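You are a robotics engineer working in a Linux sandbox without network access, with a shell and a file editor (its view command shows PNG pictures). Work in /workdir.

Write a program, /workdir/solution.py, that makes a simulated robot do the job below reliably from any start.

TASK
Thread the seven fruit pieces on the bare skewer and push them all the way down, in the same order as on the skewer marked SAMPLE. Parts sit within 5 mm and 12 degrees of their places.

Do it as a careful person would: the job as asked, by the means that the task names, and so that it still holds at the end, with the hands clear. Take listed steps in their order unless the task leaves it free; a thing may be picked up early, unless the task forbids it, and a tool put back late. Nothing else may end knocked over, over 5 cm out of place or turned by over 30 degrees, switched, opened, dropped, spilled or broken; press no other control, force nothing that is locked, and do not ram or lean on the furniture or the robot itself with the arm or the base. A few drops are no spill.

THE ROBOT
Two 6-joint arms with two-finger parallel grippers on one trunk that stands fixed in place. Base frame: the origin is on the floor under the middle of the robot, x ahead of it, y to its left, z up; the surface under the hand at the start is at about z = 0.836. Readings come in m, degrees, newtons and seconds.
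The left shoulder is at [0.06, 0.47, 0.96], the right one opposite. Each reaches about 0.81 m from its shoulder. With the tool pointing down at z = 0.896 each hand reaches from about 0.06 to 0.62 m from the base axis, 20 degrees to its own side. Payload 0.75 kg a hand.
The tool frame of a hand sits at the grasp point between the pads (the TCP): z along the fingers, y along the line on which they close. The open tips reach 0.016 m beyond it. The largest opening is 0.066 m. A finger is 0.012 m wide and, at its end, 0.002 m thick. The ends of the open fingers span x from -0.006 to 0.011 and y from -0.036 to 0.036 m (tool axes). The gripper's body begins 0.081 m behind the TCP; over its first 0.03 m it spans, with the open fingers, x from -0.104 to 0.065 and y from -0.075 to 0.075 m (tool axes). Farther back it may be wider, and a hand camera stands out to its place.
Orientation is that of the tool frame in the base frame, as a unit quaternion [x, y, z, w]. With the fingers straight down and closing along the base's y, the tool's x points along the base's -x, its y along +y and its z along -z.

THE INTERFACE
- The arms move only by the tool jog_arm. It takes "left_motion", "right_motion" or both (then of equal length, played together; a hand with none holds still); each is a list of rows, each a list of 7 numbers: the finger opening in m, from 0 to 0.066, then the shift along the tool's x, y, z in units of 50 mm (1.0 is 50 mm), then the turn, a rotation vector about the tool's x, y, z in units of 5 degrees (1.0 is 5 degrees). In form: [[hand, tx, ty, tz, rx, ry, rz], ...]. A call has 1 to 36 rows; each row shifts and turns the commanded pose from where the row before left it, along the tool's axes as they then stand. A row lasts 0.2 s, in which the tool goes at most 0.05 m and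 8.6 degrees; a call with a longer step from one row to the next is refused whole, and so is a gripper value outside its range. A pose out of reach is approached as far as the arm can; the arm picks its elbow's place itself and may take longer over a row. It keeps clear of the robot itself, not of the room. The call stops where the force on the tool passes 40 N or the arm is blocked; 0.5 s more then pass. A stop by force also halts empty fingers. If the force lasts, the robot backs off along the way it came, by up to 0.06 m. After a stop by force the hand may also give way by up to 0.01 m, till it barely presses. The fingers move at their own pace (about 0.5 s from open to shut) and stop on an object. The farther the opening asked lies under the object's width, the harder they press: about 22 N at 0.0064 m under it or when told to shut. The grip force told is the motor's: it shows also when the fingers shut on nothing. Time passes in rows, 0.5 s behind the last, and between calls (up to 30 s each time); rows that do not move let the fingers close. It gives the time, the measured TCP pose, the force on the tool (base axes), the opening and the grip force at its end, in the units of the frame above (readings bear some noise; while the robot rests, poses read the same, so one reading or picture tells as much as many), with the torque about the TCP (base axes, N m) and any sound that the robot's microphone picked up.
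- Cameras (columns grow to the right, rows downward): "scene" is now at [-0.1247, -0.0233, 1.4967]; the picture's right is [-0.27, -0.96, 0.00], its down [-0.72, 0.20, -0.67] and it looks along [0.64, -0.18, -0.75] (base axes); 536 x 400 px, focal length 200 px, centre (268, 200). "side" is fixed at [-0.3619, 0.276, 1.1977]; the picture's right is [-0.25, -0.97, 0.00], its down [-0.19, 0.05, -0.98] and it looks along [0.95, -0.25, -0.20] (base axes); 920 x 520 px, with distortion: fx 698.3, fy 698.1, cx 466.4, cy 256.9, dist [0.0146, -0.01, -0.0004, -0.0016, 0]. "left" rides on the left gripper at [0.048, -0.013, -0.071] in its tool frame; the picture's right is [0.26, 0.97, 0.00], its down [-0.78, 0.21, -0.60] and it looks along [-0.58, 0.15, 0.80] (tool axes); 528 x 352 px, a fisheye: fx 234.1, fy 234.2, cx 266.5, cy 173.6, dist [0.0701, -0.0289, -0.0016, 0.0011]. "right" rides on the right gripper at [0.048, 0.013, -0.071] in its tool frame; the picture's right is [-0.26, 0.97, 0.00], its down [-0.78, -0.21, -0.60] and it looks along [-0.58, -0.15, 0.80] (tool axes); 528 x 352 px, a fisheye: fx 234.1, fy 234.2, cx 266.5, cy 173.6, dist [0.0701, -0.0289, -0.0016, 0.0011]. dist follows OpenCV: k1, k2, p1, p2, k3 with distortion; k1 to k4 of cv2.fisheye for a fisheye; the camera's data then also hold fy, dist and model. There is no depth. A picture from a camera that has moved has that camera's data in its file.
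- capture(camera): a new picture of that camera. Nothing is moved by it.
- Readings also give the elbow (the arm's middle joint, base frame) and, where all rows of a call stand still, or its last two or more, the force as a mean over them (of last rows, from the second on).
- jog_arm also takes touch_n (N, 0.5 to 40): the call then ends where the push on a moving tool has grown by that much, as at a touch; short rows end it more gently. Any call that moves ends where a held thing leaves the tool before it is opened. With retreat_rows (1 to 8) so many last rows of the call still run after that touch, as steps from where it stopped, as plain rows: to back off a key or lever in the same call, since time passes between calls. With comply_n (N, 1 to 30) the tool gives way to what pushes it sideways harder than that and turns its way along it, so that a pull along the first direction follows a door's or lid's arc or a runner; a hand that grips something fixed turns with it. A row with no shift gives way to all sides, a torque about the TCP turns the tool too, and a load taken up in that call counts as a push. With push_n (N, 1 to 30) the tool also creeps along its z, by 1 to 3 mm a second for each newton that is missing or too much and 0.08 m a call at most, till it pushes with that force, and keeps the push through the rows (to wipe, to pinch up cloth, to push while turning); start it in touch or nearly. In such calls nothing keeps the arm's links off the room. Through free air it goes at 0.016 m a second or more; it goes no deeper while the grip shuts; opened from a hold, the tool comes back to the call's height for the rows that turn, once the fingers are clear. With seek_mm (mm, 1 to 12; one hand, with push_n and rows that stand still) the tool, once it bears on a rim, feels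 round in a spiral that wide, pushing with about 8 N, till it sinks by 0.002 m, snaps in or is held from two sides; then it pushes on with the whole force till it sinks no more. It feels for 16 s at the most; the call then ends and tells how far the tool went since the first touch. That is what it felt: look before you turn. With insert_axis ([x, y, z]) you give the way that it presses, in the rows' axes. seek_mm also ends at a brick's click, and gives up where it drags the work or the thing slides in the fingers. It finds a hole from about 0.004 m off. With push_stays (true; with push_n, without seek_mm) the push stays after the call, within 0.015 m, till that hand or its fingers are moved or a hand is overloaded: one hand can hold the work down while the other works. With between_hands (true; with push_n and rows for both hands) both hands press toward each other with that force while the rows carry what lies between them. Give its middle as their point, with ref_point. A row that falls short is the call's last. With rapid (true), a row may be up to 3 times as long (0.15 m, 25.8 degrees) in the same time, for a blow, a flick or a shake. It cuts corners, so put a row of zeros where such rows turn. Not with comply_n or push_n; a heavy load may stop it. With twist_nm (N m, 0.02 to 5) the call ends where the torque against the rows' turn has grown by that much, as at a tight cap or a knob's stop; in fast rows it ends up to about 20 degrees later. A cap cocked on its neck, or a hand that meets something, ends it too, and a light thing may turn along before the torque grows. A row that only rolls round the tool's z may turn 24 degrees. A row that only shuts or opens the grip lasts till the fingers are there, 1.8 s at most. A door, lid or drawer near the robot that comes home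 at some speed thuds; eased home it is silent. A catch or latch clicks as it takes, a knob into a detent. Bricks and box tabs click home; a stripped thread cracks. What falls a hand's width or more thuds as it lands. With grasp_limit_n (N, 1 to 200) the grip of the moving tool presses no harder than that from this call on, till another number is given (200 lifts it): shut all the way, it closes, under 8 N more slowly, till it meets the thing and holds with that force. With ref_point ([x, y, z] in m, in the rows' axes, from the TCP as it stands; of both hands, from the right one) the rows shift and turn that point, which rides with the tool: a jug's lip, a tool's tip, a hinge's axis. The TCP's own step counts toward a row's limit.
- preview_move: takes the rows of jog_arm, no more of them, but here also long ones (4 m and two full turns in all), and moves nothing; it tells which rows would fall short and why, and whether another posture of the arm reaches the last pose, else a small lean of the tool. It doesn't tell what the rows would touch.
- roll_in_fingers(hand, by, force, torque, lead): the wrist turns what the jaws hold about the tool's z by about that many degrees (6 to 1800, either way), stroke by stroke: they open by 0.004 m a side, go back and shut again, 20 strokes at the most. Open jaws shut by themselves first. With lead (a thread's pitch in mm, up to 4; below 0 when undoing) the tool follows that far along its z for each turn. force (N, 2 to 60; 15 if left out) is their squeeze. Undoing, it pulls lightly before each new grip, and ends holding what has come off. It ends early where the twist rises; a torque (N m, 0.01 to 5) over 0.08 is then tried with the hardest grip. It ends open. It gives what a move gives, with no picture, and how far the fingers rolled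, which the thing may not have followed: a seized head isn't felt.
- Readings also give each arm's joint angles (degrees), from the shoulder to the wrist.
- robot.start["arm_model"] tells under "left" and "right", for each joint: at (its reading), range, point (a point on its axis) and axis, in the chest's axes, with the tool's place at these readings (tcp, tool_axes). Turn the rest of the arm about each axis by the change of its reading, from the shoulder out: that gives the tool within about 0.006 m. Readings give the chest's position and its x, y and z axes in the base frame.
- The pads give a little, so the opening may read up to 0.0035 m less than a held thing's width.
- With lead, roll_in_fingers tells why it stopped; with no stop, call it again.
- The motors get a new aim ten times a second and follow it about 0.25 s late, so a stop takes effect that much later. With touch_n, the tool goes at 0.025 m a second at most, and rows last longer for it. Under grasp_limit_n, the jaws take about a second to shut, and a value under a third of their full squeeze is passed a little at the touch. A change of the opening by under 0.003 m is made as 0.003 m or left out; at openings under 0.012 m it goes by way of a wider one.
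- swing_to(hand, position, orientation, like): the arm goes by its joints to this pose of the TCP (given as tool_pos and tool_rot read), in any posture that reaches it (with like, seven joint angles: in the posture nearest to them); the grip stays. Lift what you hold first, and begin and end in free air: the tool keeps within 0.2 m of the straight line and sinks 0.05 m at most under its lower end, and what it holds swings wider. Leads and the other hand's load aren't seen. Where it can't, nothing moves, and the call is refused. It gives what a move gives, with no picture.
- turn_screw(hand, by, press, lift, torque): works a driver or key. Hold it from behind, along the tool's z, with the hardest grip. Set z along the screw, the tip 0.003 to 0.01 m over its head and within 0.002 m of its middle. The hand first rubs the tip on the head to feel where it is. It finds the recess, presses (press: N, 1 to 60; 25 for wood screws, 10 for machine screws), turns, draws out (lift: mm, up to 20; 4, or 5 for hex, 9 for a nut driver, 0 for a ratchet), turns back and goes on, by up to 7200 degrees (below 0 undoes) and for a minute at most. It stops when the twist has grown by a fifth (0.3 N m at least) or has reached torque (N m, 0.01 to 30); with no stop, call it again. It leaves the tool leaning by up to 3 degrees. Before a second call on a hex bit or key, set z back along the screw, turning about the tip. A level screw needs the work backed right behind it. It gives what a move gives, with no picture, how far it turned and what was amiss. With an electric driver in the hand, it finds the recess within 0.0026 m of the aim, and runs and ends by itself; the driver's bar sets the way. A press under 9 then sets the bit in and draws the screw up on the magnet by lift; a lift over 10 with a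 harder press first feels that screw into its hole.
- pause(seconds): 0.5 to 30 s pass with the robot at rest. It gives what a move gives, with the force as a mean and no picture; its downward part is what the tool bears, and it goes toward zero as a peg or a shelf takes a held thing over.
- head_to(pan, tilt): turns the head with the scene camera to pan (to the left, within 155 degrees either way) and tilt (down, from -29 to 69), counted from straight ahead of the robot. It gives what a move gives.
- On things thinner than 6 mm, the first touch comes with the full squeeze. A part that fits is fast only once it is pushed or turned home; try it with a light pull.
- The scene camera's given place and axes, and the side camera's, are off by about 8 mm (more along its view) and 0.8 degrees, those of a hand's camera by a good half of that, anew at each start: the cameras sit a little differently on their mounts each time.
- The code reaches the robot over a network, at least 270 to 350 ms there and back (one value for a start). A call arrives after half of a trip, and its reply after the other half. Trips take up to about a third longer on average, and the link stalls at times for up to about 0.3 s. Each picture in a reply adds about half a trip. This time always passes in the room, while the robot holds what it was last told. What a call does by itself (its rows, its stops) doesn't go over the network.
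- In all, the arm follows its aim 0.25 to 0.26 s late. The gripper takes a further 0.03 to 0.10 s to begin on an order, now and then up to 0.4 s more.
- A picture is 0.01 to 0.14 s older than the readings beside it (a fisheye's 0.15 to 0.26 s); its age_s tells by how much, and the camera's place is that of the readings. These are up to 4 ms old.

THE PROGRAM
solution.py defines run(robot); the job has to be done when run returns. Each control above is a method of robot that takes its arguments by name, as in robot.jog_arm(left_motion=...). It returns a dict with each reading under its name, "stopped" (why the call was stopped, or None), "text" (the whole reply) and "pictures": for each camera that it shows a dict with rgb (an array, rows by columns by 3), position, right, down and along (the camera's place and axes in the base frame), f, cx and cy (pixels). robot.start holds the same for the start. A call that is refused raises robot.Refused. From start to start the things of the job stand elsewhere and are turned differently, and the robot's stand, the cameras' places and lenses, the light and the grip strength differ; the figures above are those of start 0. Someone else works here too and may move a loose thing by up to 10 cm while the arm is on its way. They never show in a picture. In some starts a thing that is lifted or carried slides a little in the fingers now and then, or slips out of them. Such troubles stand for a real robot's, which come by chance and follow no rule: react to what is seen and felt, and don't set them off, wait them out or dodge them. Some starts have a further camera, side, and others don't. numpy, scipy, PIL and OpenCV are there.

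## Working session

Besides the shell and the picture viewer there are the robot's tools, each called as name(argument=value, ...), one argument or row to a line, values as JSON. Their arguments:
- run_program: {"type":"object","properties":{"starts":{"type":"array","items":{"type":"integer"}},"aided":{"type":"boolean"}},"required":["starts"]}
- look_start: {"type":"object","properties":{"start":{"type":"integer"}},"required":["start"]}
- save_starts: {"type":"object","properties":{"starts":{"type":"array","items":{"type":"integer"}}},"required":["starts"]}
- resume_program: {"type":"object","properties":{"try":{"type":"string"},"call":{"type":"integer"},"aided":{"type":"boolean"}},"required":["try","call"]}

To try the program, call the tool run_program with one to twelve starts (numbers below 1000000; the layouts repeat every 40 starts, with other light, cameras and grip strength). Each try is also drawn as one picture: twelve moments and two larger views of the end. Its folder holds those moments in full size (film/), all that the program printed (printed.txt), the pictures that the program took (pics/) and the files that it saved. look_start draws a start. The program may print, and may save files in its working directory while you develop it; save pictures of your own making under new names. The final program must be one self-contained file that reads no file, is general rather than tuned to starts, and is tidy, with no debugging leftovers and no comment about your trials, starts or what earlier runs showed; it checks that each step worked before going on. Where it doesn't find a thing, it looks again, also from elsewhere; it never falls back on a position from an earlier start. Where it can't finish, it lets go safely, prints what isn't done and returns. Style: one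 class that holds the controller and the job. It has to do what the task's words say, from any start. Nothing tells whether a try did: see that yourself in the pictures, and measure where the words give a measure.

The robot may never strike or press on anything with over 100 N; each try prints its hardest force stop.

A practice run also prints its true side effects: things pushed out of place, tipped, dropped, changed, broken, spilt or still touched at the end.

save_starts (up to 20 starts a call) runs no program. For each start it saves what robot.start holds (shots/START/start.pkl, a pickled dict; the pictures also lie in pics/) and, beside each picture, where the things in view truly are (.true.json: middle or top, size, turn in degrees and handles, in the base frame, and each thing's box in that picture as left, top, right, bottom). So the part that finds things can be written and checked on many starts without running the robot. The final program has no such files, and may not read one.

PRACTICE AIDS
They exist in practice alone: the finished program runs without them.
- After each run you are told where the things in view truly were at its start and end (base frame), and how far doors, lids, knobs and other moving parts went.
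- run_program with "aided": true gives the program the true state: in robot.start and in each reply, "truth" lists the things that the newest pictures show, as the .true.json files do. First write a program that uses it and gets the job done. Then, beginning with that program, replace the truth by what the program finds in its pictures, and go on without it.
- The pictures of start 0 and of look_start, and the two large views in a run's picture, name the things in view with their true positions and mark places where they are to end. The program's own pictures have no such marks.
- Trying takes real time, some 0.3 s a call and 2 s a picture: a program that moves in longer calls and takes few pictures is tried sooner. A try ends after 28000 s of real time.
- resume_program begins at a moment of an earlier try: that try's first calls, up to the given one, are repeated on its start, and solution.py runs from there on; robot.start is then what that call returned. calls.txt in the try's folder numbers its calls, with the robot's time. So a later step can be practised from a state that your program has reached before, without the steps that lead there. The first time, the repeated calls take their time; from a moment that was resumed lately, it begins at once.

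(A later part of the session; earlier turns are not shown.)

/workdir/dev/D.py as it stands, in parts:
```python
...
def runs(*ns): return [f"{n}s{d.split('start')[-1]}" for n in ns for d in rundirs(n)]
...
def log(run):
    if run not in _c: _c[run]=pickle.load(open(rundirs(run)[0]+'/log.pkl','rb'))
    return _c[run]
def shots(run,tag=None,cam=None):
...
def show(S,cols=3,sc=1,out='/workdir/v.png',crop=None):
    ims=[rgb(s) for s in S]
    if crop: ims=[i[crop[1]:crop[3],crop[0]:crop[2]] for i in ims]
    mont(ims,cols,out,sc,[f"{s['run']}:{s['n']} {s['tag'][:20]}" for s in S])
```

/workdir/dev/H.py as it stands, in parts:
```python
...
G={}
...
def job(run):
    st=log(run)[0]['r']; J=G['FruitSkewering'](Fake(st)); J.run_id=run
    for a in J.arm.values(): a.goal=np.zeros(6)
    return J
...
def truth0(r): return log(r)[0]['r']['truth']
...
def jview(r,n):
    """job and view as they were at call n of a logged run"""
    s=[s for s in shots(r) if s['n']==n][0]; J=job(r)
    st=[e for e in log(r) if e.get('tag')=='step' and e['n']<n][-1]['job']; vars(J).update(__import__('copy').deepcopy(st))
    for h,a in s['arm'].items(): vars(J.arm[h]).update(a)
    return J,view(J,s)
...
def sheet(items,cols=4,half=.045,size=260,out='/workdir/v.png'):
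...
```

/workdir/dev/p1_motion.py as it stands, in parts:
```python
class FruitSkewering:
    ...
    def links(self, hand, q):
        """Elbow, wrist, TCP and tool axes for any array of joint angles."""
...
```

```bash
cd /workdir/dev; cat p4_survey.py; cat b.sh; cat c3.py; cat H.py; cat L.py; cat m6.sh
```

```text
    # ------------------------------------------------------------------ the survey

    def note_sightings(self, view, things):
        """Keeps the directions in which things were seen, in tool axes."""
        for thing in things:
            weight = thing.quality - LEAST_QUALITY[thing.kind]
            if weight > 0.02:
                self.sightings.append(Record(hand=view.hand, reading=view.reading, kind=thing.kind, centre=thing.centre,
                                             ray=self.unit(thing.centre - view.origin) @ view.tool, weight=weight))

    def sight_lines(self, offsets):
        """Where the sightings start and which way they run, given the errors of the joint readings."""
        eyes, rays = np.zeros((2, len(self.sightings), 3))
        for hand, offset in offsets.items():
            own = [i for i, seen in enumerate(self.sightings) if seen.hand == hand]
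            tcp, tool = self.links(hand, np.reshape([self.sightings[i].reading for i in own], (-1, 6)) + offset)[2:]
            eyes[own] = tcp + tool @ self.arm[hand].eye
            rays[own] = np.einsum("pij,pj->pi", tool, np.reshape([self.sightings[i].ray for i in own], (-1, 3)))
        return eyes, rays

    def triangulate(self, offsets, partners):
        """For each sighting: where it meets its partners, by how much it misses, and how high that is."""
        eyes, rays = self.sight_lines(offsets)
        heights = np.array([DOME_Z if seen.kind == "dome" else LYING_Z for seen in self.sightings])
        blur = SIGHTING_ERROR * (heights - eyes[:, 2]) / rays[:, 2]
        across = (np.eye(3) - rays[:, :, None] * rays[:, None]) / blur[:, None, None]
        normal = across @ across
        matrix = np.tensordot(partners, normal, 1) + np.outer(UP, UP) / HEIGHT_ERROR ** 2
        pull = np.tensordot(partners, normal @ eyes[..., None], 1)
        pull += np.outer(heights, UP)[..., None] / HEIGHT_ERROR ** 2
        centres = np.linalg.solve(matrix, pull)[..., 0]
        return centres, np.einsum("pij,pj->pi", across, centres - eyes), (centres[:, 2] - heights) / HEIGHT_ERROR

    def align_arms(self):
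        """Finds the errors of the joint readings, so that all sightings of a thing agree."""
        kinds = np.array([seen.kind for seen in self.sightings])
        trust = np.minimum([3 * seen.weight for seen in self.sightings], 1) * np.where(kinds == "dome", 0.3, 1)
        found = np.concatenate([self.arm[hand].offset for hand in HANDS])
        prior = np.tile(READING_ERRORS, 2) ** -2.0

        def split(values):
            return dict(zip(HANDS, values.reshape(2, 6)))

        def misses(values):
            _, aside, high = self.triangulate(split(values), partners)
            return (np.c_[aside, high / np.sqrt(partners.sum(1))] * np.sqrt(np.diag(partners))[:, None]).ravel()

        for tolerance in np.geomspace(0.03 if self.margin else 0.008, 0.006, 14):
            eyes, rays = self.sight_lines(split(found))
            partners = np.eye(len(kinds))
            for _ in range(2):
                centres = self.triangulate(split(found), partners)[0]
                apart = np.linalg.norm(np.cross(centres[:, None] - eyes, rays), axis=-1)
                partners = (kinds[:, None] == kinds) * trust / (1 + (apart / tolerance) ** 4)
            miss = misses(found)
            slope = np.array([misses(found + step) - miss for step in 1e-4 * np.eye(12)]) / 1e-4
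            found = found - np.linalg.solve(slope @ slope.T + np.diag(prior), slope @ miss + prior * found)
        for hand, offset in split(found).items():
            self.arm[hand].goal = self.arm[hand].goal + offset - self.arm[hand].offset
            self.arm[hand].offset = offset
        for seen, centre in zip(self.sightings, self.triangulate(split(found), partners)[0]):
            seen.centre = centre

    def gather(self, sightings, kind, radius):
        """The things of a kind that these sightings agree on, the surest first."""
        left, things = [seen for seen in sightings if seen.kind == kind], []
        while left:
            centres, weights = np.array([seen.centre for seen in left]), np.array([seen.weight for seen in left])
            apart = np.linalg.norm(centres[:, None] - centres, axis=-1)
            best = ((apart < radius) @ weights).argmax()
            share = (apart[best] < radius) * weights
            things.append(Record(kind=kind, centre=share @ centres / share.sum(), quality=share.sum(), tries=0))
            left = [seen for seen, gap in zip(left, apart[best]) if gap > 2 * radius]
        return things

    def read_stack(self, view, dome):
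        """The kinds on a skewer from the bottom up, if this view shows them all clearly from the side."""
        toward = view.origin - np.r_[dome.centre[:2], DOME_TOP_Z + 0.07]
        if not toward[2] < 0.75 * np.hypot(*toward[:2]) < 0.22:
            return None
        front = np.r_[dome.centre[:2], DOME_TOP_Z] + 0.013 * self.unit(toward * [1, 1, 0])
        heights = (np.arange(-3, 8 * COUNT + 3) + 0.5) * THICKNESS / 8
        kinds = [self.identify(view, front + height * UP, np.array([0.005, 0.005, 0.001])) for height in heights]
        shown = np.array([[kind == name for name in FRUITS] for kind in kinds])
        votes = max((shown[first:first + 8 * COUNT].reshape(COUNT, 8, -1).sum(1) for first in range(7)),
                    key=lambda counts: counts.max(1).sum())
        stack = [list(FRUITS)[kind] for kind in votes.argmax(1)]
        return stack if votes.max(1).min() >= 5 and len(set(stack)) > 2 else None

    def track_domes(self, view):
        """Follows the pineapple halves, in case one was moved; tells whether one was."""
        moved = False
        for seen in self.spot_domes(view):
            dome = min(self.skewer, self.sample, key=lambda known: np.linalg.norm(known.centre - seen.centre))
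            if seen.quality > 0.5 and 0.012 < np.linalg.norm(dome.centre - seen.centre) < 0.115:
                dome.centre, moved = seen.centre, True
        return moved

    def place_domes(self):
        """Places the two pineapple halves; which one bears the sample is settled by `read_order`."""
        domes = self.gather(self.sightings, "dome", 0.02 + self.margin)
        others = [dome for dome in domes if np.linalg.norm(dome.centre - domes[0].centre) > 0.11]
        if not others:
            raise self.Setback("the two skewers were not found")
        self.sample, self.skewer = sorted([domes[0], others[0]], key=lambda dome: dome.centre[1])
        self.sample.filled_to = self.skewer.filled_to = DOME_TOP_Z + COUNT * THICKNESS

    def tour(self, hand):
        """Pictures of the table round the board, and of the skewers from the side."""
        self.park(OTHER[hand])
        stops = [(self.board.centre + [x, y, 0], *how) for x, y, *how in TABLE_VIEWS[hand]]
        for dome in [self.skewer, self.sample][:1 if hand == "left" else 2]:
            stops.append((dome.centre + 0.08 * UP, 0.0, 0.8, 0.22, 0.1))
        return [self.glance(hand, target, heading + self.random.normal(0, 0.05), *how)
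                for target, heading, *how in stops]

    def survey(self):
        """Finds the skewers, the board, the pieces and their order, and with them the arms' errors."""
        self.park("left")
        views, self.sightings = [], []
        changes = min(self.surveys, 3) * self.random.uniform(-1, 1, np.shape(HIGH_VIEWS)) * [0.015, 0.03, 0.1, 0.04]
        self.surveys += 1
        for place in HIGH_VIEWS + changes:
            self.travel("right", np.r_[place[:2], 1.135], self.tool_axes(*place[2:]), WIDE_OPEN)
            views.append(self.look("right"))
        self.calibrate(views)
        for view in views:
            self.note_sightings(view, self.spot_domes(view))
        self.place_domes()
        self.board = self.spot_board(views)
        self.far_x = self.board.centre[0] + FREE_DEPTH
        views += self.tour("right")
        views += self.calibrate(self.tour("left"))
        self.sightings = []
        for view in views:
            self.note_sightings(view, self.spot_domes(view))
            for kind in FRUITS:
                self.note_sightings(view, self.spot_pieces(view, kind))
        self.align_arms()
        self.margin = 0.0
        self.place_domes()
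        self.board = self.spot_board([self.develop(view) for view in views])
        self.far_x = self.board.centre[0] + FREE_DEPTH
        self.read_order(views)
        self.list_pieces()

    def view_stack(self, dome):
        """Reads a skewer in a new picture from the side."""
        self.park("left")
        view = self.glance("right", dome.centre + 0.09 * UP, self.random.normal(0, 0.35), 0.85, 0.19, 0.3)
        self.track_domes(view)
        return self.read_stack(view, dome)

    def read_order(self, views):
        """Takes the skewer that two views read alike for the sample, and the other for the bare one."""
        domes = [self.sample, self.skewer]
        for view in views:
            self.track_domes(view)
        readings = [[self.read_stack(view, dome) for view in views] for dome in domes]
        for turn in (0, 0, 0, 1, 1, 0, 0, 1, 0, 1):
            stack = self.view_stack(domes[turn])
            if stack and stack in readings[turn]:
                self.sample, self.skewer, self.order = domes[turn], domes[1 - turn], stack
                self.skewer.filled_to = DOME_TOP_Z
                return
            readings[turn].append(stack)
        raise self.Setback("the sample could not be read")

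    def list_pieces(self):
        """Lists the pieces, the surest first. An overexposed pineapple wedge can pass for a banana."""
        def sureness(piece):
            remote = np.linalg.norm(piece.centre - self.board.centre) / 0.3
            return piece.quality * (0.35 if piece.kind == "banana" else 1) / (1 + remote ** 6)

        self.pieces = []
        found = [piece for kind in FRUITS for piece in self.gather(self.sightings, kind, 0.012)]
        for piece in sorted(found, key=sureness, reverse=True):
            listed = sum(other.kind == piece.kind for other in self.pieces)
            if self.is_new(piece) and listed < self.order.count(piece.kind):
                self.pieces.append(piece)

    def is_new(self, piece):
        """Whether a find is no known thing, nor at a place that has twice proved to hold no such piece."""
        def near(things, radius):
            return sum(np.linalg.norm(piece.centre - thing.centre) < radius for thing in things)

        decoys = [decoy for decoy in self.decoys if decoy.kind == piece.kind]
        return near(self.pieces, 0.022) + near([self.skewer, self.sample], 0.066) == 0 and near(decoys, 0.022) < 2

    def note_pieces(self, view, kind):
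        """Adds to the list the new pieces of a kind that a picture shows."""
        for piece in sorted(self.spot_pieces(view, kind), key=lambda found: -found.quality):
            if piece.quality > LEAST_QUALITY[kind] + 0.1 and self.is_new(piece):
                self.pieces.append(Record(kind=kind, centre=piece.centre, tries=0))

    def forget(self, piece):
        self.pieces = [other for other in self.pieces if other is not piece]

    def plan_search(self, place):
        """Lists the places to look at for a lost piece, from where it was last."""
        grid = self.board.centre + np.mgrid[-0.13:0.12:0.12, -0.45:0.3:0.12, 0:1].reshape(3, -1).T
        grid += self.random.normal(0, [0.015, 0.015, 0], grid.shape)
        self.unsearched = [np.r_[place[:2], BOARD_Z], *grid[np.argsort(np.linalg.norm(grid - place, axis=1))]]

    def search_table(self, kind):
        """Looks at the next place on the table for a piece of this kind."""
        if not self.unsearched:
            self.decoys = []
            self.plan_search(self.board.centre)
        view = self.view_table(self.unsearched.pop(0), 0.22, afresh=self.random.random() < 0.6)
        self.track_domes(view)
        self.note_pieces(view, kind)
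cd /workdir/dev; python3 build.py p0_head.py p1_motion.py p2_vision.py p3_pieces.py p4_survey.py p5_job.py dev_tail.py ${1:-c3.py}


RESUME = None
MAX_SETBACKS = 10


def run(robot):
    import traceback, copy, pickle, time
    tap = Tap(robot); count = [0]
    class Logged(FruitSkewering):
        def fit(s, view, kind, *a):
            f = super().fit(view, kind, *a)
            import sys
            who = sys._getframe(1).f_code.co_name
            if who != 'spot_pieces': tap.note('fit', shot=view.n, who=sys._getframe(2).f_code.co_name, by=sys._getframe(3).f_code.co_name, hand=view.hand, fit=f, tcp=view.tcp, tool=view.tool, origin=view.origin)
            return f
        def look(s, hand):
            v = super().look(hand); v.n = tap.n; return v
        def find_shaft(s, view, *a):
            r = super().find_shaft(view, *a); tap.note('shaft', shot=view.n, hand=view.hand, normal=r[0], quality=r[1], args=a, skewer=s.skewer); return r
        def aim_error(s, planes, fits):
            r = FruitSkewering.aim_error(planes, fits); tap.note('aim', shift=r); return r
        def plan_grasp(s, piece, former=None):
            r = super().plan_grasp(piece, former); tap.note('grasp', grasp=r, piece=piece); return r
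        def step(s):
            tap.note('step', job={k: v for k, v in vars(s).items() if k not in ('robot', 'sightings', 'state', 'rise_from_start')}, cpu=time.process_time())
            super().step()
        def attempt(s, action, *a):
            import io, contextlib
            out = io.StringIO()
            try:
                with contextlib.redirect_stdout(out): ok = super().attempt(action, *a)
                if out.getvalue(): print(tap.n, out.getvalue().replace('Setback: ', '')[:70].strip())
                if not ok: tap.note('setback', why=out.getvalue()[9:70].strip()); count[0] += 1
                if count[0] >= MAX_SETBACKS or tap.n > 1300: raise SystemExit
                return ok
            finally: tap.save()
    try:
        if RESUME:
            L = pickle.load(open(f'/workdir/runs/{RESUME[0]}/log.pkl', 'rb'))
            tap.start = dict(robot.start, arm_model=L[0]['r']['arm_model']); tap.log[0]['r']['arm_model'] = L[0]['r']['arm_model']
        J = Logged(tap); tap.job = J
        if RESUME:
            vars(J).update([e for e in L if e.get('tag') == 'step' and e['n'] == RESUME[1]][0]['job']); tap.n = RESUME[1]; J.rise_from_start = lambda: None
        J.work()
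    except SystemExit: pass
    except Exception: traceback.print_exc()
    finally: tap.save()
import os; os.environ['OMP_NUM_THREADS']=os.environ['OPENBLAS_NUM_THREADS']='1'
"""dev harness: the job class with recorded pictures"""
from D import *
import types,time
cv2.setNumThreads(1)
from scipy.spatial.transform import Rotation as Rot
G={}
def load(parts=('p0_head.py','p1_motion.py','p2_vision.py','p3_pieces.py','p4_survey.py','p5_job.py')):
    exec(compile(''.join(open('/workdir/dev/'+p).read() for p in parts),'parts','exec'),G); return G
load()
class Fake:
    def __init__(s,start): s.start=start
    def capture(s,camera): return {'pictures':{camera:s.p}}
def job(run):
    st=log(run)[0]['r']; J=G['FruitSkewering'](Fake(st)); J.run_id=run
    for a in J.arm.values(): a.goal=np.zeros(6)
    return J
def view(J,s):
    J.robot.p=pic(s); J.state=s['state']; v=J.look(s['cam']); v.shot=s; return v
_cal=pickle.load(open('/workdir/dev/cal.pkl','rb')) if glob.glob('/workdir/dev/cal.pkl') else {}
def cjob(run):
    J=job(run)
    for c in ('left','right'):
        if (run,c) not in _cal:
            S=[s for s in shots(run,cam=c) if s['state'][c+'_grip_width']>0.065][:7]
            if not S: continue
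            V=[view(J,s) for s in S]; e0=J.arm[c].eye.copy(); ok=J.calibrate(V); _cal[run,c]=(J.arm[c].eye,J.arm[c].eye_axes,J.arm[c].tint)
            pickle.dump(_cal,open('/workdir/dev/cal.pkl','wb'))
        J.arm[c].eye,J.arm[c].eye_axes,J.arm[c].tint=_cal[run,c]
    return J
KIND={'waterm':'watermelon','honey':'honeydew','wedge':'pineapple','banana':'banana'}
def tpieces(T): return [dict(t,kind=v) for t in T for k,v in KIND.items() if k in t['name']]
def draw(J,v,f,size=150,col=(0,0,255),like=None):
    uv=J.project(v,J.corners(f.kind,f.centre,f.axes)); c=uv.mean(0); r=max(np.ptp(uv,axis=0).max()*.75,16); k=size/2/r
    M=np.array([[k,0,size/2-k*c[0]],[0,k,size/2-k*c[1]]]); im=cv2.warpAffine(v.rgb,M,(size,size),flags=cv2.INTER_CUBIC).clip(0,255).astype('u1')
    q=((uv*k+M[:,2])*16).round().astype(np.int32); n=(len(q)-2)//2
    cv2.polylines(im,[cv2.convexHull(q),q[:n]],True,col,1,cv2.LINE_AA,4); cv2.circle(im,tuple(q[-2]),24,col,-1,cv2.LINE_AA,4)
    return im

R_=types.SimpleNamespace
def truth0(r): return log(r)[0]['r']['truth']
def tr(r,n): return np.array([t for t in truth0(r) if n in t['name']][0]['centre'])
def pmap(f,L):
    import multiprocessing as mp
    with mp.Pool(2) as p: return p.map(f,L,1)
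np.set_printoptions(precision=3,suppress=True,linewidth=200)
def ojob(r):
    J=cjob(r); o=pickle.load(open('/workdir/dev/off.pkl','rb'))[r]
    J.arm['left'].offset,J.arm['right'].offset=o; return J
def patch(J,v,c,half,size,img=None):
    uv=J.project(v,np.array(c)); r=half/np.linalg.norm(c-v.origin)*234; k=size/2/r; M=np.array([[-k,0,size/2+k*uv[0]],[0,-k,size/2+k*uv[1]]])
    return cv2.warpAffine(v.rgb if img is None else img,M,(size,size),flags=cv2.INTER_CUBIC).clip(0,255).astype('u1'),M
def jview(r,n):
    """job and view as they were at call n of a logged run"""
    s=[s for s in shots(r) if s['n']==n][0]; J=job(r)
    st=[e for e in log(r) if e.get('tag')=='step' and e['n']<n][-1]['job']; vars(J).update(__import__('copy').deepcopy(st))
    for h,a in s['arm'].items(): vars(J.arm[h]).update(a)
    return J,view(J,s)
def notes(r,tag): return [e for e in log(r) if e['call']=='note' and e['tag']==tag]
def sheet(items,cols=4,half=.045,size=260,out='/workdir/v.png'):
    ims=[];lab=[]
    for r,n in items:
        J,v=jview(r,n); F=[e['fit'] for e in notes(r,'fit') if e['shot']==n]; f=F[-1]
        im,M=patch(J,v,f.centre,half,size); uv=J.project(v,J.corners(f.kind,f.centre,f.axes)); q=((uv@M[:,:2].T+M[:,2])*16).round().astype(np.int32); k=(len(q)-2)//2
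        cv2.polylines(im,[cv2.convexHull(q),q[:k] if f.axes[:,2]@(v.origin-f.centre)>0 else q[k:-2]],True,(0,0,255),1,cv2.LINE_AA,4)
        ims.append(im); lab.append(f'{r}:{n}{v.hand[0]} q{f.quality:.2f}')
    mont(ims,cols,out,1,lab)
"""timeline of a logged run"""
from H import *
def tl(r,a=0,b=99999,moves=False):
    J=job(r); T=None; deg=np.degrees
    def i(v): return '['+' '.join(f'{x:.1f}' for x in np.asarray(v)*1000)+']'
    line=''
    for e in log(r):
        if e.get('r',{}).get('truth'): T=e['r']['truth']
        if not a<=e['n']<=b: continue
        t=e.get('tag')
        if e['call']=='note':
            if t=='step': print(line); j=e['job']; line=f"--{e['n']} n{j['threaded']} "
            elif t=='setback': line+=' !!'+e['why']
            elif t=='grasp': g=e['grasp']; line+=f" G{g.hand[0]}{deg(np.arccos(-g.axes[2,2])):.0f}/{deg(np.arctan2(-g.axes[0,1],g.axes[1,1])):.0f}"
            elif t=='fit':
                f=e['fit']; loc=(f.centre-e['tcp'])@e['tool']; line+=f" |{e['shot']}{e['hand'][0]} q{f.quality:.2f} t{deg(np.arccos(abs(f.axes[2,2]))):.0f}"+(i(loc-G['HOLD_POINT']) if np.linalg.norm(loc)<.03 else '')+(f" z{f.centre[2]*1000:.0f}" if e['who']=='see_held_piece' else '')
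            elif t=='shaft': line+=f" s{e['quality']:.2f}"
            elif t=='aim': line+=' A'+i(e['shift'][:2])
        elif e['call']=='jog_arm':
            if e['r']['stopped']: line+=f" STOP@{e['n']}"
            if 'set_fingers' in e['stack']: h='left' if 'left_motion' in e['args'] else 'right'; line+=f" w{e['r'][h+'_grip_width']*1000:.0f}"
            elif 'land' in e['stack']: line+='.'
    print(line)
if __name__=='__main__': tl(sys.argv[1],*map(int,sys.argv[2:]))
timeout 570 python3 m3.py "$1" | awk '{t+=$2; r+=$8; if (NF>8) print substr($0,1,230)} END {print NR, "time", t/NR, "relays", r/NR}'
```

```bash
cd /workdir/dev; python3 L.py 32s1038 340 502 | cut -c1-420; cat D.py | head -60; python3 - <<'E'
from H import *
for t in truth0('32s1038'): print(t['name'], np.round(t.get('centre'),3), t.get('size'), t.get('turn'), {k:v for k,v in t.items() if k not in('name','centre','size','turn','box','boxes')})
E
```

```text
 |340l q0.98 t1 z1042 A[-0.5 -0.8] w47
--342 n5 . |348r q1.10 t1 w40
--356 n6  |360r q1.28 t15 Gr44/2 |362r q0.96 t24 |362r q1.07 t24 Gr44/6.. |366r q0.85 t24[4.5 -3.3 9.0] !!the fingers did not get round the pineapple.
--367 n6  |369r q1.27 t12 Gr44/4 |371r q0.90 t26 |371r q1.02 t27 Gr44/10. |374r q0.88 t26[10.8 0.9 -1.0]. |378r q0.99 t25[8.0 6.3 -1.4] !!the fingers did not get round the pineapple.
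--379 n6  |381r q1.25 t12 Gr44/2 |383r q1.02 t26 Gr44/6.. |387r q0.81 t25[5.2 -2.2 7.3]. |391r q0.95 t23[7.6 2.8 1.0] !!the fingers did not get round the pineapple.
--392 n6  |395r q1.25 t14 Gr48/-2 |397r q1.01 t24 Gr44/6. |400r q0.92 t25[7.8 -1.6 7.1] !!the fingers did not get round the pineapple.
--401 n6  |403r q1.29 t11 Gl40/6 |406l q1.11 t24 Gr40/10 |410r q1.02 t23 Gr44/36 |412r q1.12 t14 Gr44/4 |414r q1.10 t23 Gr44/8.. |418r q0.91 t24[5.8 0.4 5.3]. |422r q0.94 t25[4.4 -0.8 5.5] !!the fingers did not get round the pineapple.
--423 n6 
--427 n6  |430r q1.27 t23 Gl32/-4 |433l q1.13 t22 Gr40/4 |436r q1.12 t25 Gr44/8.. |440r q0.84 t24[3.9 -1.6 7.0]. |444r q0.92 t25[3.5 -0.2 4.2]. |448r q0.92 t25[4.5 -2.6 3.7] !!the fingers did not get round the pineapple.
--449 n6 
--452 n6  |454r q1.27 t18 Gr48/-2 |456r q0.89 t25 |456r q1.02 t26 Gr44/8.. |460r q0.86 t25[5.8 0.5 2.3]. |464r q0.92 t25[4.5 0.6 3.5]. |468r q0.93 t27[6.8 1.2 0.9] !!the fingers did not get round the pineapple.
--469 n6  |471r q1.27 t12 Gr48/-2 |473r q0.97 t24 |473r q1.03 t24 Gr44/6. |476r q0.87 t25[5.8 1.4 1.6]. |480r q0.93 t25[4.8 -0.2 2.8] !!the fingers did not get round the pineapple.
--481 n6  |483r q1.29 t17 Gr40/6 |485r q1.17 t24 Gr44/6.. |489r q0.82 t24[6.2 -3.6 8.5] !!the fingers did not get round the pineapple.
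--490 n6  |493r q1.28 t16 Gr48/-0 |495r q0.94 t23 |495r q1.04 t27 Gr44/6. |498r q0.85 t25[6.2 0.5 1.7]. |502r q0.91 t26[4.3 1.4 3.5] !!the fingers did not get round the pineapple.
"""dev data access"""
import sys,pickle,cv2,glob,numpy as np
from mont import mont
def rundirs(run):
    if isinstance(run,str):
        a,b=run.split('s'); return glob.glob(f'/workdir/runs/{int(a):03d}_start{b}')
    return sorted(glob.glob(f'/workdir/runs/{int(run):03d}_*'))
def runs(*ns): return [f"{n}s{d.split('start')[-1]}" for n in ns for d in rundirs(n)]
_c={}
def log(run):
    if run not in _c: _c[run]=pickle.load(open(rundirs(run)[0]+'/log.pkl','rb'))
    return _c[run]
def shots(run,tag=None,cam=None):
    out=[]; files=sorted((f for f in glob.glob(rundirs(run)[0]+'/pics/*.png') if '/000_' not in f),key=lambda f:int(f.split('/')[-1].split('_')[0]))
    caps=[e for e in log(run) if e['call']=='capture']; files=files[len(files)-len(caps):]
    for e,f in zip(caps,files):
        if True:
            c=e['args']['camera']; t=e.get('tag') or '/'.join(e['stack'][:4])
            if (tag is None or tag in t) and (cam is None or cam==c):
                out.append(dict(run=run,file=f,n=e['n'],cam=c,tag=t,meta=e['cams'][c],state=e['state'],truth=e['r'].get('truth'),arm=e.get('arm')))
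    return out
def rgb(s): return np.ascontiguousarray(cv2.imread(s['file'])[...,::-1])
def pic(s): return dict(s['meta'],rgb=rgb(s))
def show(S,cols=3,sc=1,out='/workdir/v.png',crop=None):
    ims=[rgb(s) for s in S]
    if crop: ims=[i[crop[1]:crop[3],crop[0]:crop[2]] for i in ims]
    mont(ims,cols,out,sc,[f"{s['run']}:{s['n']} {s['tag'][:20]}" for s in S])
pineapple half with the bare skewer [ 0.456 -0.168  0.955] [0.122, 0.122, 0.23] None {'yaw': -90.0, 'tilt': 0, 'foot_top_z': [0.84, 1.07]}
pineapple wedge [0.375 0.074 0.858] [0.032, 0.034, 0.019] None {'yaw': 94.0, 'tilt': 0, 'foot_top_z': [0.848, 0.867]}
watermelon cube [ 0.366 -0.083  0.853] [0.027, 0.027, 0.019] None {'yaw': -90.0, 'tilt': 71, 'foot_top_z': [0.837, 0.868]}
banana slice [ 0.339 -0.127  0.847] [0.03, 0.03, 0.019] None {'yaw': -11.0, 'tilt': 24, 'foot_top_z': [0.831, 0.863]}
pineapple wedge [ 0.458 -0.03   0.858] [0.032, 0.034, 0.019] None {'yaw': 55.0, 'tilt': 0, 'foot_top_z': [0.848, 0.867]}
honeydew cube [0.474 0.12  0.858] [0.027, 0.027, 0.019] None {'yaw': 144.0, 'tilt': 0, 'foot_top_z': [0.848, 0.867]}
watermelon cube [0.415 0.135 0.854] [0.027, 0.027, 0.019] None {'yaw': 92.0, 'tilt': 24, 'foot_top_z': [0.84, 0.868]}
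pineapple wedge [0.543 0.026 0.847] [0.032, 0.034, 0.019] None {'yaw': 92.0, 'tilt': 25, 'foot_top_z': [0.831, 0.863]}
sample fruit skewer [ 0.398 -0.332  0.955] [0.122, 0.122, 0.23] None {'yaw': -90.0, 'tilt': 0, 'foot_top_z': [0.84, 1.07]}
small white fruit board [0.43  0.025 0.844] [0.2, 0.19, 0.008] None {'yaw': -90.0, 'tilt': 0, 'foot_top_z': [0.84, 0.848]}
ice lolly mould [0.617 0.105 0.888] [0.052, 0.033, 0.088] None {'yaw': -90.0, 'tilt': 0, 'foot_top_z': [0.844, 0.932]}
ice lolly mould [0.617 0.165 0.888] [0.052, 0.033, 0.088] None {'yaw': -90.0, 'tilt': 0, 'foot_top_z': [0.844, 0.932]}
measuring jug [ 0.645 -0.165  0.913] [0.173, 0.12, 0.145] None {'yaw': -110.0, 'tilt': 0, 'foot_top_z': [0.84, 0.985], 'handles': [[0.618, -0.241, 0.92]]}
ice lolly mould [0.617 0.225 0.888] [0.052, 0.033, 0.088] None {'yaw': -90.0, 'tilt': 0, 'foot_top_z': [0.844, 0.932]}
kitchen scale tare button [ 0.574 -0.415  0.859] None None {'handles': [[0.574, -0.415, 0.86]], 'moves': 'slides', 'axis': [0.0, -0.01, -1.0], 'now': -0.0, 'shut_open': [0.0, 0.002]}
lolly stick [0.625 0.022 0.844] [0.01, 0.114, 0.002] None {'yaw': -90.0, 'tilt': 0, 'foot_top_z': [0.843, 0.845]}
```

```bash
cd /workdir/dev; python3 - <<'E'
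from H import *
r='32s1038'
S=[s for s in shots(r) if s['n'] in (360,362,366,374,378,406,433,448,502)]
show(S,3,1)
J,v=jview(r,366)
print(J.board.centre,J.board.axes, J.far_x)
for e in log(r):
    if 362<=e['n']<=378 and e['call']=='jog_arm':
        R=e['r']; print(e['n'],e['stack'][:3],np.round(R['right_tool_pos'],4),R['right_wrist_force'],R['right_grip_width'])
for t in truth0(r): print(t['name'],t.get('centre'),t.get('size'))
E
```

```text
[0.426 0.015 0.848] [[ 0.998  0.056  0.   ]
 [-0.056  0.998  0.   ]
 [ 0.     0.     1.   ]] 0.5863137640972245
363 ['follow', 'land', 'settle'] [0.544 0.03  0.872] [1.2, 1.2, -0.2] 0.0511
364 ['follow', 'land', 'correct'] [0.542 0.033 0.873] [-1.5, -2.2, 0.2] 0.0511
365 ['follow', 'glide', 'approach'] [0.543 0.035 0.866] [-1.7, -1.5, 9.0] 0.0513
367 ['follow', 'glide', 'rise_clear'] [0.541 0.035 0.906] [-0.1, -0.9, -2.5] 0.0511
368 ['follow', 'travel', 'move_camera'] [0.532 0.007 0.932] [6.8, 7.6, -0.2] 0.066
370 ['follow', 'travel', 'approach'] [0.53  0.028 0.879] [2.8, 3.7, 0.3] 0.0511
372 ['follow', 'land', 'settle'] [0.55  0.032 0.872] [0.9, -0.2, 2.0] 0.0511
373 ['follow', 'glide', 'approach'] [0.553 0.034 0.865] [0.7, 0.4, 6.6] 0.0513
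375 ['follow', 'glide', 'approach'] [0.55  0.033 0.868] [0.6, 0.5, -1.9] 0.0511
376 ['follow', 'land', 'correct'] [0.549 0.027 0.867] [-2.2, -3.3, 2.6] 0.0511
377 ['follow', 'glide', 'approach'] [0.552 0.03  0.863] [0.2, -1.4, 7.7] 0.0513
pineapple half with the bare skewer [0.456, -0.168, 0.955] [0.122, 0.122, 0.23]
pineapple wedge [0.375, 0.074, 0.858] [0.032, 0.034, 0.019]
watermelon cube [0.366, -0.083, 0.853] [0.027, 0.027, 0.019]
banana slice [0.339, -0.127, 0.847] [0.03, 0.03, 0.019]
pineapple wedge [0.458, -0.03, 0.858] [0.032, 0.034, 0.019]
honeydew cube [0.474, 0.12, 0.858] [0.027, 0.027, 0.019]
watermelon cube [0.415, 0.135, 0.854] [0.027, 0.027, 0.019]
pineapple wedge [0.543, 0.026, 0.847] [0.032, 0.034, 0.019]
sample fruit skewer [0.398, -0.332, 0.955] [0.122, 0.122, 0.23]
small white fruit board [0.43, 0.025, 0.844] [0.2, 0.19, 0.008]
ice lolly mould [0.617, 0.105, 0.888] [0.052, 0.033, 0.088]
ice lolly mould [0.617, 0.165, 0.888] [0.052, 0.033, 0.088]
measuring jug [0.645, -0.165, 0.913] [0.173, 0.12, 0.145]
ice lolly mould [0.617, 0.225, 0.888] [0.052, 0.033, 0.088]
kitchen scale tare button [0.574, -0.415, 0.859] None
lolly stick [0.625, 0.022, 0.844] [0.01, 0.114, 0.002]
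```

View /workdir/v.png

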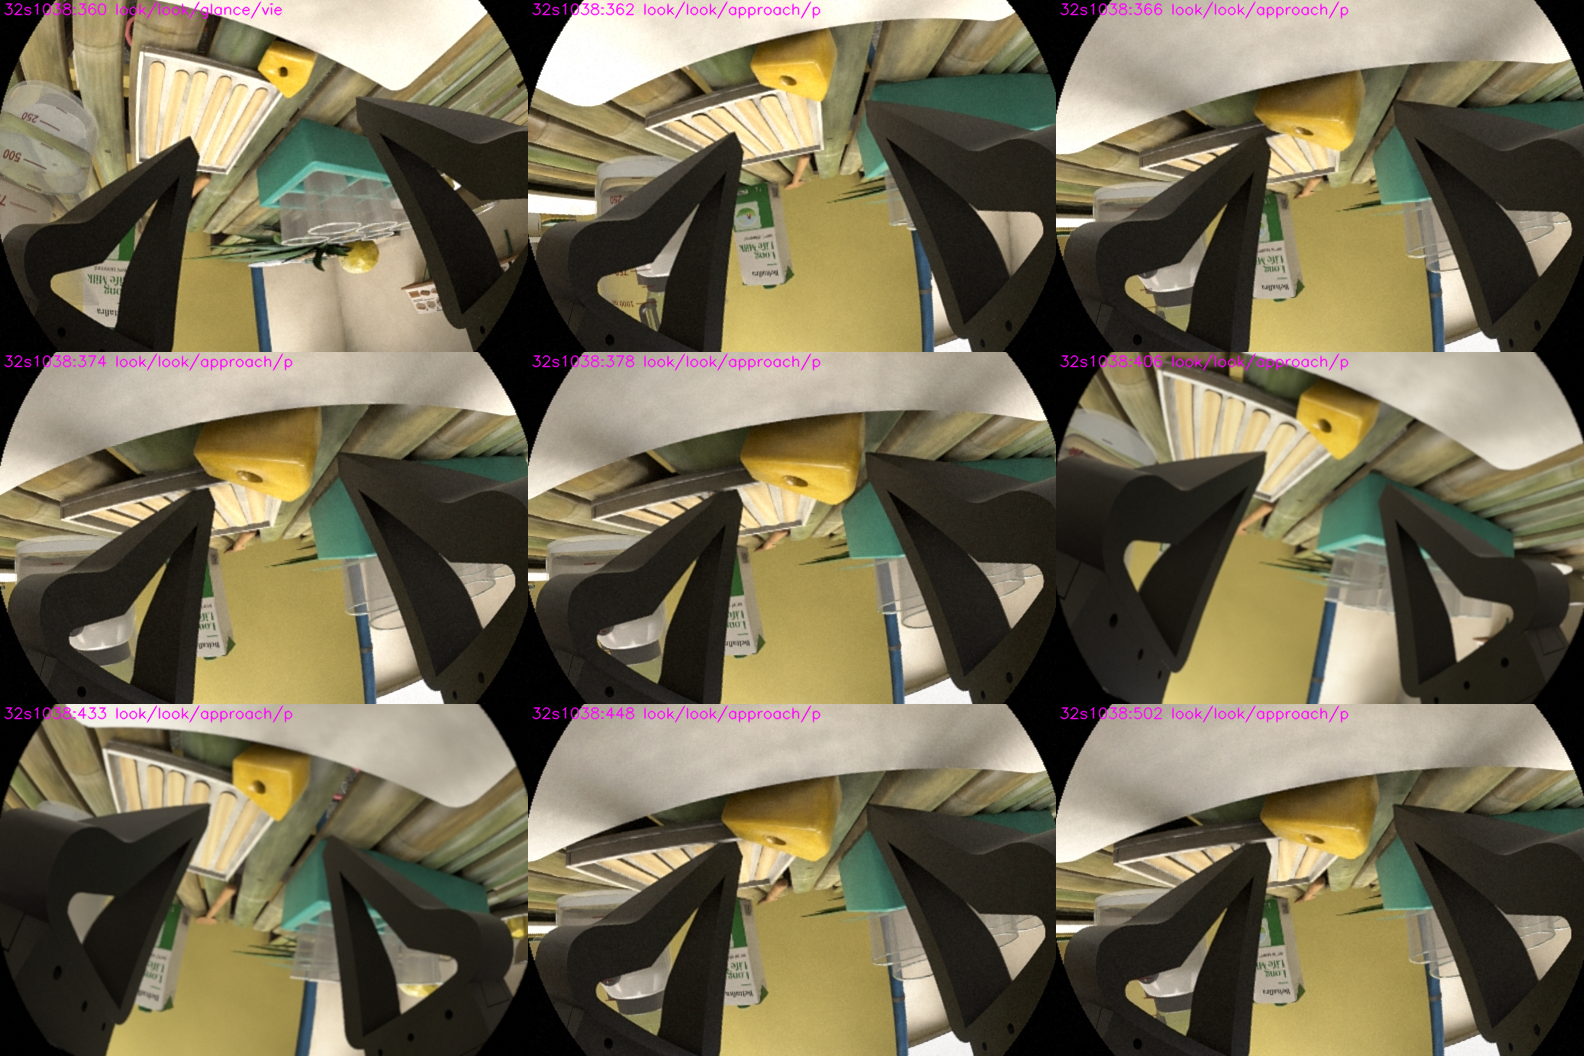

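```bash
cd /workdir/dev; cat > t_lag.py <<'E'
from H import *
rows=[]
for r in runs(28,29,30,31,32):
    try: L=log(r)
    except Exception: continue
    J=job(r); S={s['n']:s for s in shots(r)}
    prev=None
    for e in L:
        if e['call']=='note' and e['tag']=='fit' and e['who']=='approach':
            s=S[e['shot']]; h=e['hand']; a=s['arm'][h]
            goal=J.links(h,a['goal'])[2]; f=e['fit']
            miss=f.centre-e['tool']@G['HOLD_POINT']-e['tcp']
            rows.append((r,e['shot'],(e['tcp']-goal)[2]*1000,*(miss*1000),s['state'][h+'_wrist_force'][2],f.centre[2]*1000,f.quality))
A=np.array([x[2:] for x in rows]); print(len(A))
for lo,hi in ((-99,-3),(-3,-1),(-1,1),(1,3),(3,5),(5,7),(7,10),(10,99)):
    m=(A[:,0]>=lo)&(A[:,0]<hi)
    if m.any(): print(lo,hi,m.sum(),'miss z pct',np.percentile(A[m,3],[0,10,50,90,100]).round(1),'fz',np.percentile(A[m,4],[10,50,90]).round(1))
for x in rows:
    if x[5]<-4.5: print(x[0],x[1],np.round(x[2:],1))
E
python3 t_lag.py; python3 L.py 32s1025 205 345 | cut -c1-400;  python3 L.py 32s1025 520 570 | cut -c1-400; python3 L.py 32s1034 350 420 | cut -c1-400
```

```text
312
-99 -3 6 miss z pct [-1.5  0.1  2.4  2.6  2.7] fz [0.6 1.  1.9]
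-3 -1 51 miss z pct [-4.5 -0.8  1.5  2.7  3.5] fz [0.5 1.3 1.9]
-1 1 179 miss z pct [-6.2 -2.3  0.1  1.5  3.1] fz [0.7 1.4 2. ]
1 3 38 miss z pct [-6.9 -3.9 -1.   1.3  2.2] fz [0.7 1.4 2.5]
3 5 11 miss z pct [-4.1 -3.8 -2.1 -1.   2.6] fz [1.4 3.5 5.6]
5 7 5 miss z pct [-7.9 -7.  -3.5  0.2  1.8] fz [4.5 6.  8.9]
7 10 10 miss z pct [-10.4  -9.   -4.   -0.4   1.2] fz [ 4.2  7.4 12.8]
10 99 12 miss z pct [-10.6  -9.3  -5.7  -5.4  -4.7] fz [ 6.7  8.1 11.2]
31s1041 116 [  0.1   2.1   0.2  -5.1   0.5 849.2   1.3]
31s1041 220 [  0.8   0.3   0.9  -5.7   1.8 849.4   1.3]
32s1013 357 [  2.7  -0.6  -0.6  -6.9   2.3 848.1   1.1]
32s1016 54 [  1.2   3.7  -0.3  -5.    1.6 851.4   1.1]
32s1016 208 [  0.    0.4   2.5  -6.1   1.7 850.2   1.1]
32s1025 434 [ -0.4  -3.1  -1.4  -5.3   1.2 857.3   1.3]
32s1027 369 [  1.1  -2.5  -3.4  -6.1   1.4 850.9   1.4]
32s1030 52 [ -0.7   0.5  -0.9  -4.5   1.4 850.7   1.2]
32s1030 222 [  0.8   0.6  -0.8  -6.2   2.6 850.6   1.1]
32s1038 366 [ 10.5   3.6  -2.9  -9.5   9.  845.3   0.9]
32s1038 374 [ 10.5  -8.3  -0.6  -6.9   6.6 845.8   0.9]
32s1038 378 [ 14.9  -7.6   5.   -4.7   7.7 847.    1. ]
32s1038 387 [  8.7   1.7  -1.9  -8.8   9.2 846.4   0.8]
32s1038 391 [ 14.1  -4.9   2.3  -6.2  10.4 847.7   0.9]
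32s1038 400 [ 10.6  -0.3  -1.7 -10.6   7.9 846.9   0.9]
32s1038 418 [  6.4  -0.4   0.4  -7.9   4.2 846.4   0.9]
32s1038 422 [ 11.9   0.9  -0.7  -7.    5.5 846.6   0.9]
32s1038 440 [  7.    2.4  -1.3  -7.7   4.5 846.5   0.8]
32s1038 444 [ 10.7   0.5  -0.1  -5.4   7.5 846.4   0.9]
32s1038 448 [ 14.6  -0.1  -2.6  -5.8   8.  845.7   0.9]
32s1038 460 [  6.   -2.6   0.1  -5.7   6.9 846.    0.9]
32s1038 464 [ 10.2  -0.8   0.5  -5.7   8.2 845.9   0.9]
32s1038 468 [ 14.5  -4.3   0.6  -5.5   8.3 846.    0.9]
32s1038 476 [  8.2  -3.1   1.   -5.3   7.3 846.2   0.9]
32s1038 480 [ 12.2  -1.4  -0.3  -5.4  11.8 846.1   0.9]
32s1038 489 [  9.6   2.1  -3.4 -10.4   7.6 847.    0.8]
32s1038 498 [  9.8  -3.2   0.1  -5.6   8.  846.    0.8]
32s1038 502 [ 14.2  -0.7   1.3  -5.5  11.3 846.1   0.9]
32s1047 105 [  0.6  -0.   -1.4  -4.9   1.2 860.8   1.4]
 w40
--209 n3  |213r q1.26 t5 Gl12/-96 |216l q1.24 t4 Gr52/74 |221r q1.21 t3 Gl48/78 |224l q1.31 t2 Gr52/70 |227r q1.15 t2 Gl48/74 !!the pictures disagree on how the pineapple lies.
--228 n3  |232l q0.91 t40 |232l q1.00 t85 Gl52/10 |234l q0.89 t58 |234l q0.95 t58 Gl36/-16 |236l q0.91 t81 |236l q0.91 t81 Gl48/-60 |238l q0.81 t22 |238l q0.82 t21 Gl36/6 |240l q0.96 t79 |240l q0.96 t79 Gl48/-60 !!the pictures disagree on how the pineapple lies.
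--241 n3  |245r q1.26 t4 Gl12/-96 |248l q1.22 t4 Gr52/74 |252r q1.18 t2 Gl48/78 |255l q1.32 t2 Gr52/70 |259r q1.16 t2 Gl48/74 !!the pictures disagree on how the pineapple lies.
--260 n3  |264l q0.98 t85 |264l q0.99 t85 Gl52/12 |266l q0.88 t69 |266l q0.81 t60 Gl48/-56 |268l q0.84 t20 |268l q0.91 t76 Gl36/8 |270l q0.95 t78 |270l q0.95 t78 Gl48/-58 |272l q0.82 t20 |272l q0.82 t82 Gl36/8 !!the pictures disagree on how the pineapple lies.
--273 n3  |277r q1.26 t6 Gl20/-98 |280l q1.22 t3 Gr52/74 |284r q1.19 t2 Gl48/76 |287l q1.32 t2 Gr52/72 |291r q1.18 t3 Gl48/76 !!the pictures disagree on how the pineapple lies.
--292 n3  |296l q0.94 t82 |296l q0.82 t36 Gl40/-64 |298l q0.94 t80 |298l q0.88 t86 Gl48/8 |300l q0.83 t69 |300l q0.89 t65 Gl28/-46 |302l q0.97 t84 |302l q0.95 t9 Gl52/12 |304l q0.86 t70 |304l q0.91 t60 Gl52/-58 !!the pictures disagree on how the pineapple lies.
--305 n3  |309r q1.25 t5 Gl20/-100 |312l q1.22 t3 Gr52/74 |316r q1.20 t2 Gl48/76 |319l q1.32 t2 Gr52/70 |322r q1.17 t2 Gl48/74 !!the pictures disagree on how the pineapple lies.
--323 n3  |327l q0.94 t83 |327l q0.94 t83 Gl40/-64 |329l q0.91 t87 |329l q0.99 t82 Gl44/-66. |332l q0.74 t81[1.7 -0.1 3.6]. |336l q0.75 t80[2.0 -0.1 2.9] w25 |339l q0.55 t88[-0.3 0.2 5.1] !!the pineapple is not seen in the fingers. w18
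--340 n3 . w40
--345 n3 
 w41
--524 n6 
--529 n6  |531r q1.27 t5 Gl28/-102 |534l q1.22 t2 Gr52/74 |538r q1.19 t3 Gl48/76 |541l q1.31 t2 Gr52/72 |545r q1.16 t2 Gl48/76 !!the pictures disagree on how the pineapple lies.
--546 n6  |550l q1.19 t1 Gl20/82 |552l q1.24 t1 Gl20/80. |555l q1.28 t2[0.7 -0.1 -0.4] w31 |558l q1.02 t2[0.2 -0.2 0.3]
--558 n6 . w52
--563 n6  |567r q1.21 t2 Gr32/6 |569r q1.42 t1 Gr32/6.
 w40
--354 n6  |359r q1.06 t8 Gr48/70 |361r q0.91 t1 |361r q0.91 t1 Gl40/70 |364l q1.01 t6 Gr48/68 |367r q0.82 t14 |367r q0.84 t14 Gl8/-84 |370l q1.25 t2 Gr48/68 !!the pictures disagree on how the pineapple lies.
--371 n6  |374r q1.05 t3 Gl20/-110 |377l q0.80 t3 |377l q1.21 t1 Gr48/70 |380r q0.85 t26 |380r q0.97 t1 Gl40/70 |384l q0.99 t6 |384l q0.99 t7 Gr48/66 |388r q0.89 t0 |388r q0.91 t0 Gr52/52 !!the pictures disagree on how the pineapple lies.
--389 n6  |391r q1.04 t4 Gl4/72 |394l q0.84 t3 |394l q1.12 t6 Gr48/70 |397r q0.81 t18 |397r q0.97 t1 Gl40/70 |400l q1.00 t7 |400l q1.01 t7 Gl40/68. |403l q0.76 t4[-5.9 0.7 7.6]. |407l q0.85 t5[2.5 -0.4 0.8] w37 |410l q0.58 t17[11.3 -1.0 -2.3] !!the pineapple is not seen in the fingers. w26
--412 n6 . w48
--417 n6 
```

```bash
cd /workdir/dev; python3 - <<'E'
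from H import *
sheet([('32s1025',n) for n in (232,234,236,238,240,266,300,332,336,339)]+[('32s1034',n) for n in (361,364,367,380,384,400,403,407,410)],cols=5,half=.04,size=280)
for r in ('32s1025','32s1034'):
  for t in truth0(r):
    if 'wedge' in t['name']: print(r,t)
E
```

```text
32s1025 {'name': 'pineapple wedge', 'centre': [0.592, 0.23, 0.85], 'size': [0.032, 0.034, 0.019], 'yaw': -164.0, 'tilt': 0, 'foot_top_z': [0.84, 0.859]}
32s1025 {'name': 'pineapple wedge', 'centre': [0.402, 0.206, 0.858], 'size': [0.032, 0.034, 0.019], 'yaw': 170.0, 'tilt': 0, 'foot_top_z': [0.848, 0.867]}
32s1025 {'name': 'pineapple wedge', 'centre': [0.587, 0.078, 0.851], 'size': [0.032, 0.034, 0.019], 'yaw': 94.0, 'tilt': 91, 'foot_top_z': [0.828, 0.874]}
32s1034 {'name': 'pineapple wedge', 'centre': [0.394, 0.189, 0.85], 'size': [0.032, 0.034, 0.019], 'yaw': 162.0, 'tilt': 0, 'foot_top_z': [0.84, 0.859]}
32s1034 {'name': 'pineapple wedge', 'centre': [0.497, 0.179, 0.856], 'size': [0.032, 0.034, 0.019], 'yaw': 144.0, 'tilt': 22, 'foot_top_z': [0.839, 0.874]}
32s1034 {'name': 'pineapple wedge', 'centre': [0.424, 0.099, 0.858], 'size': [0.032, 0.034, 0.019], 'yaw': -5.0, 'tilt': 0, 'foot_top_z': [0.848, 0.867]}
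```

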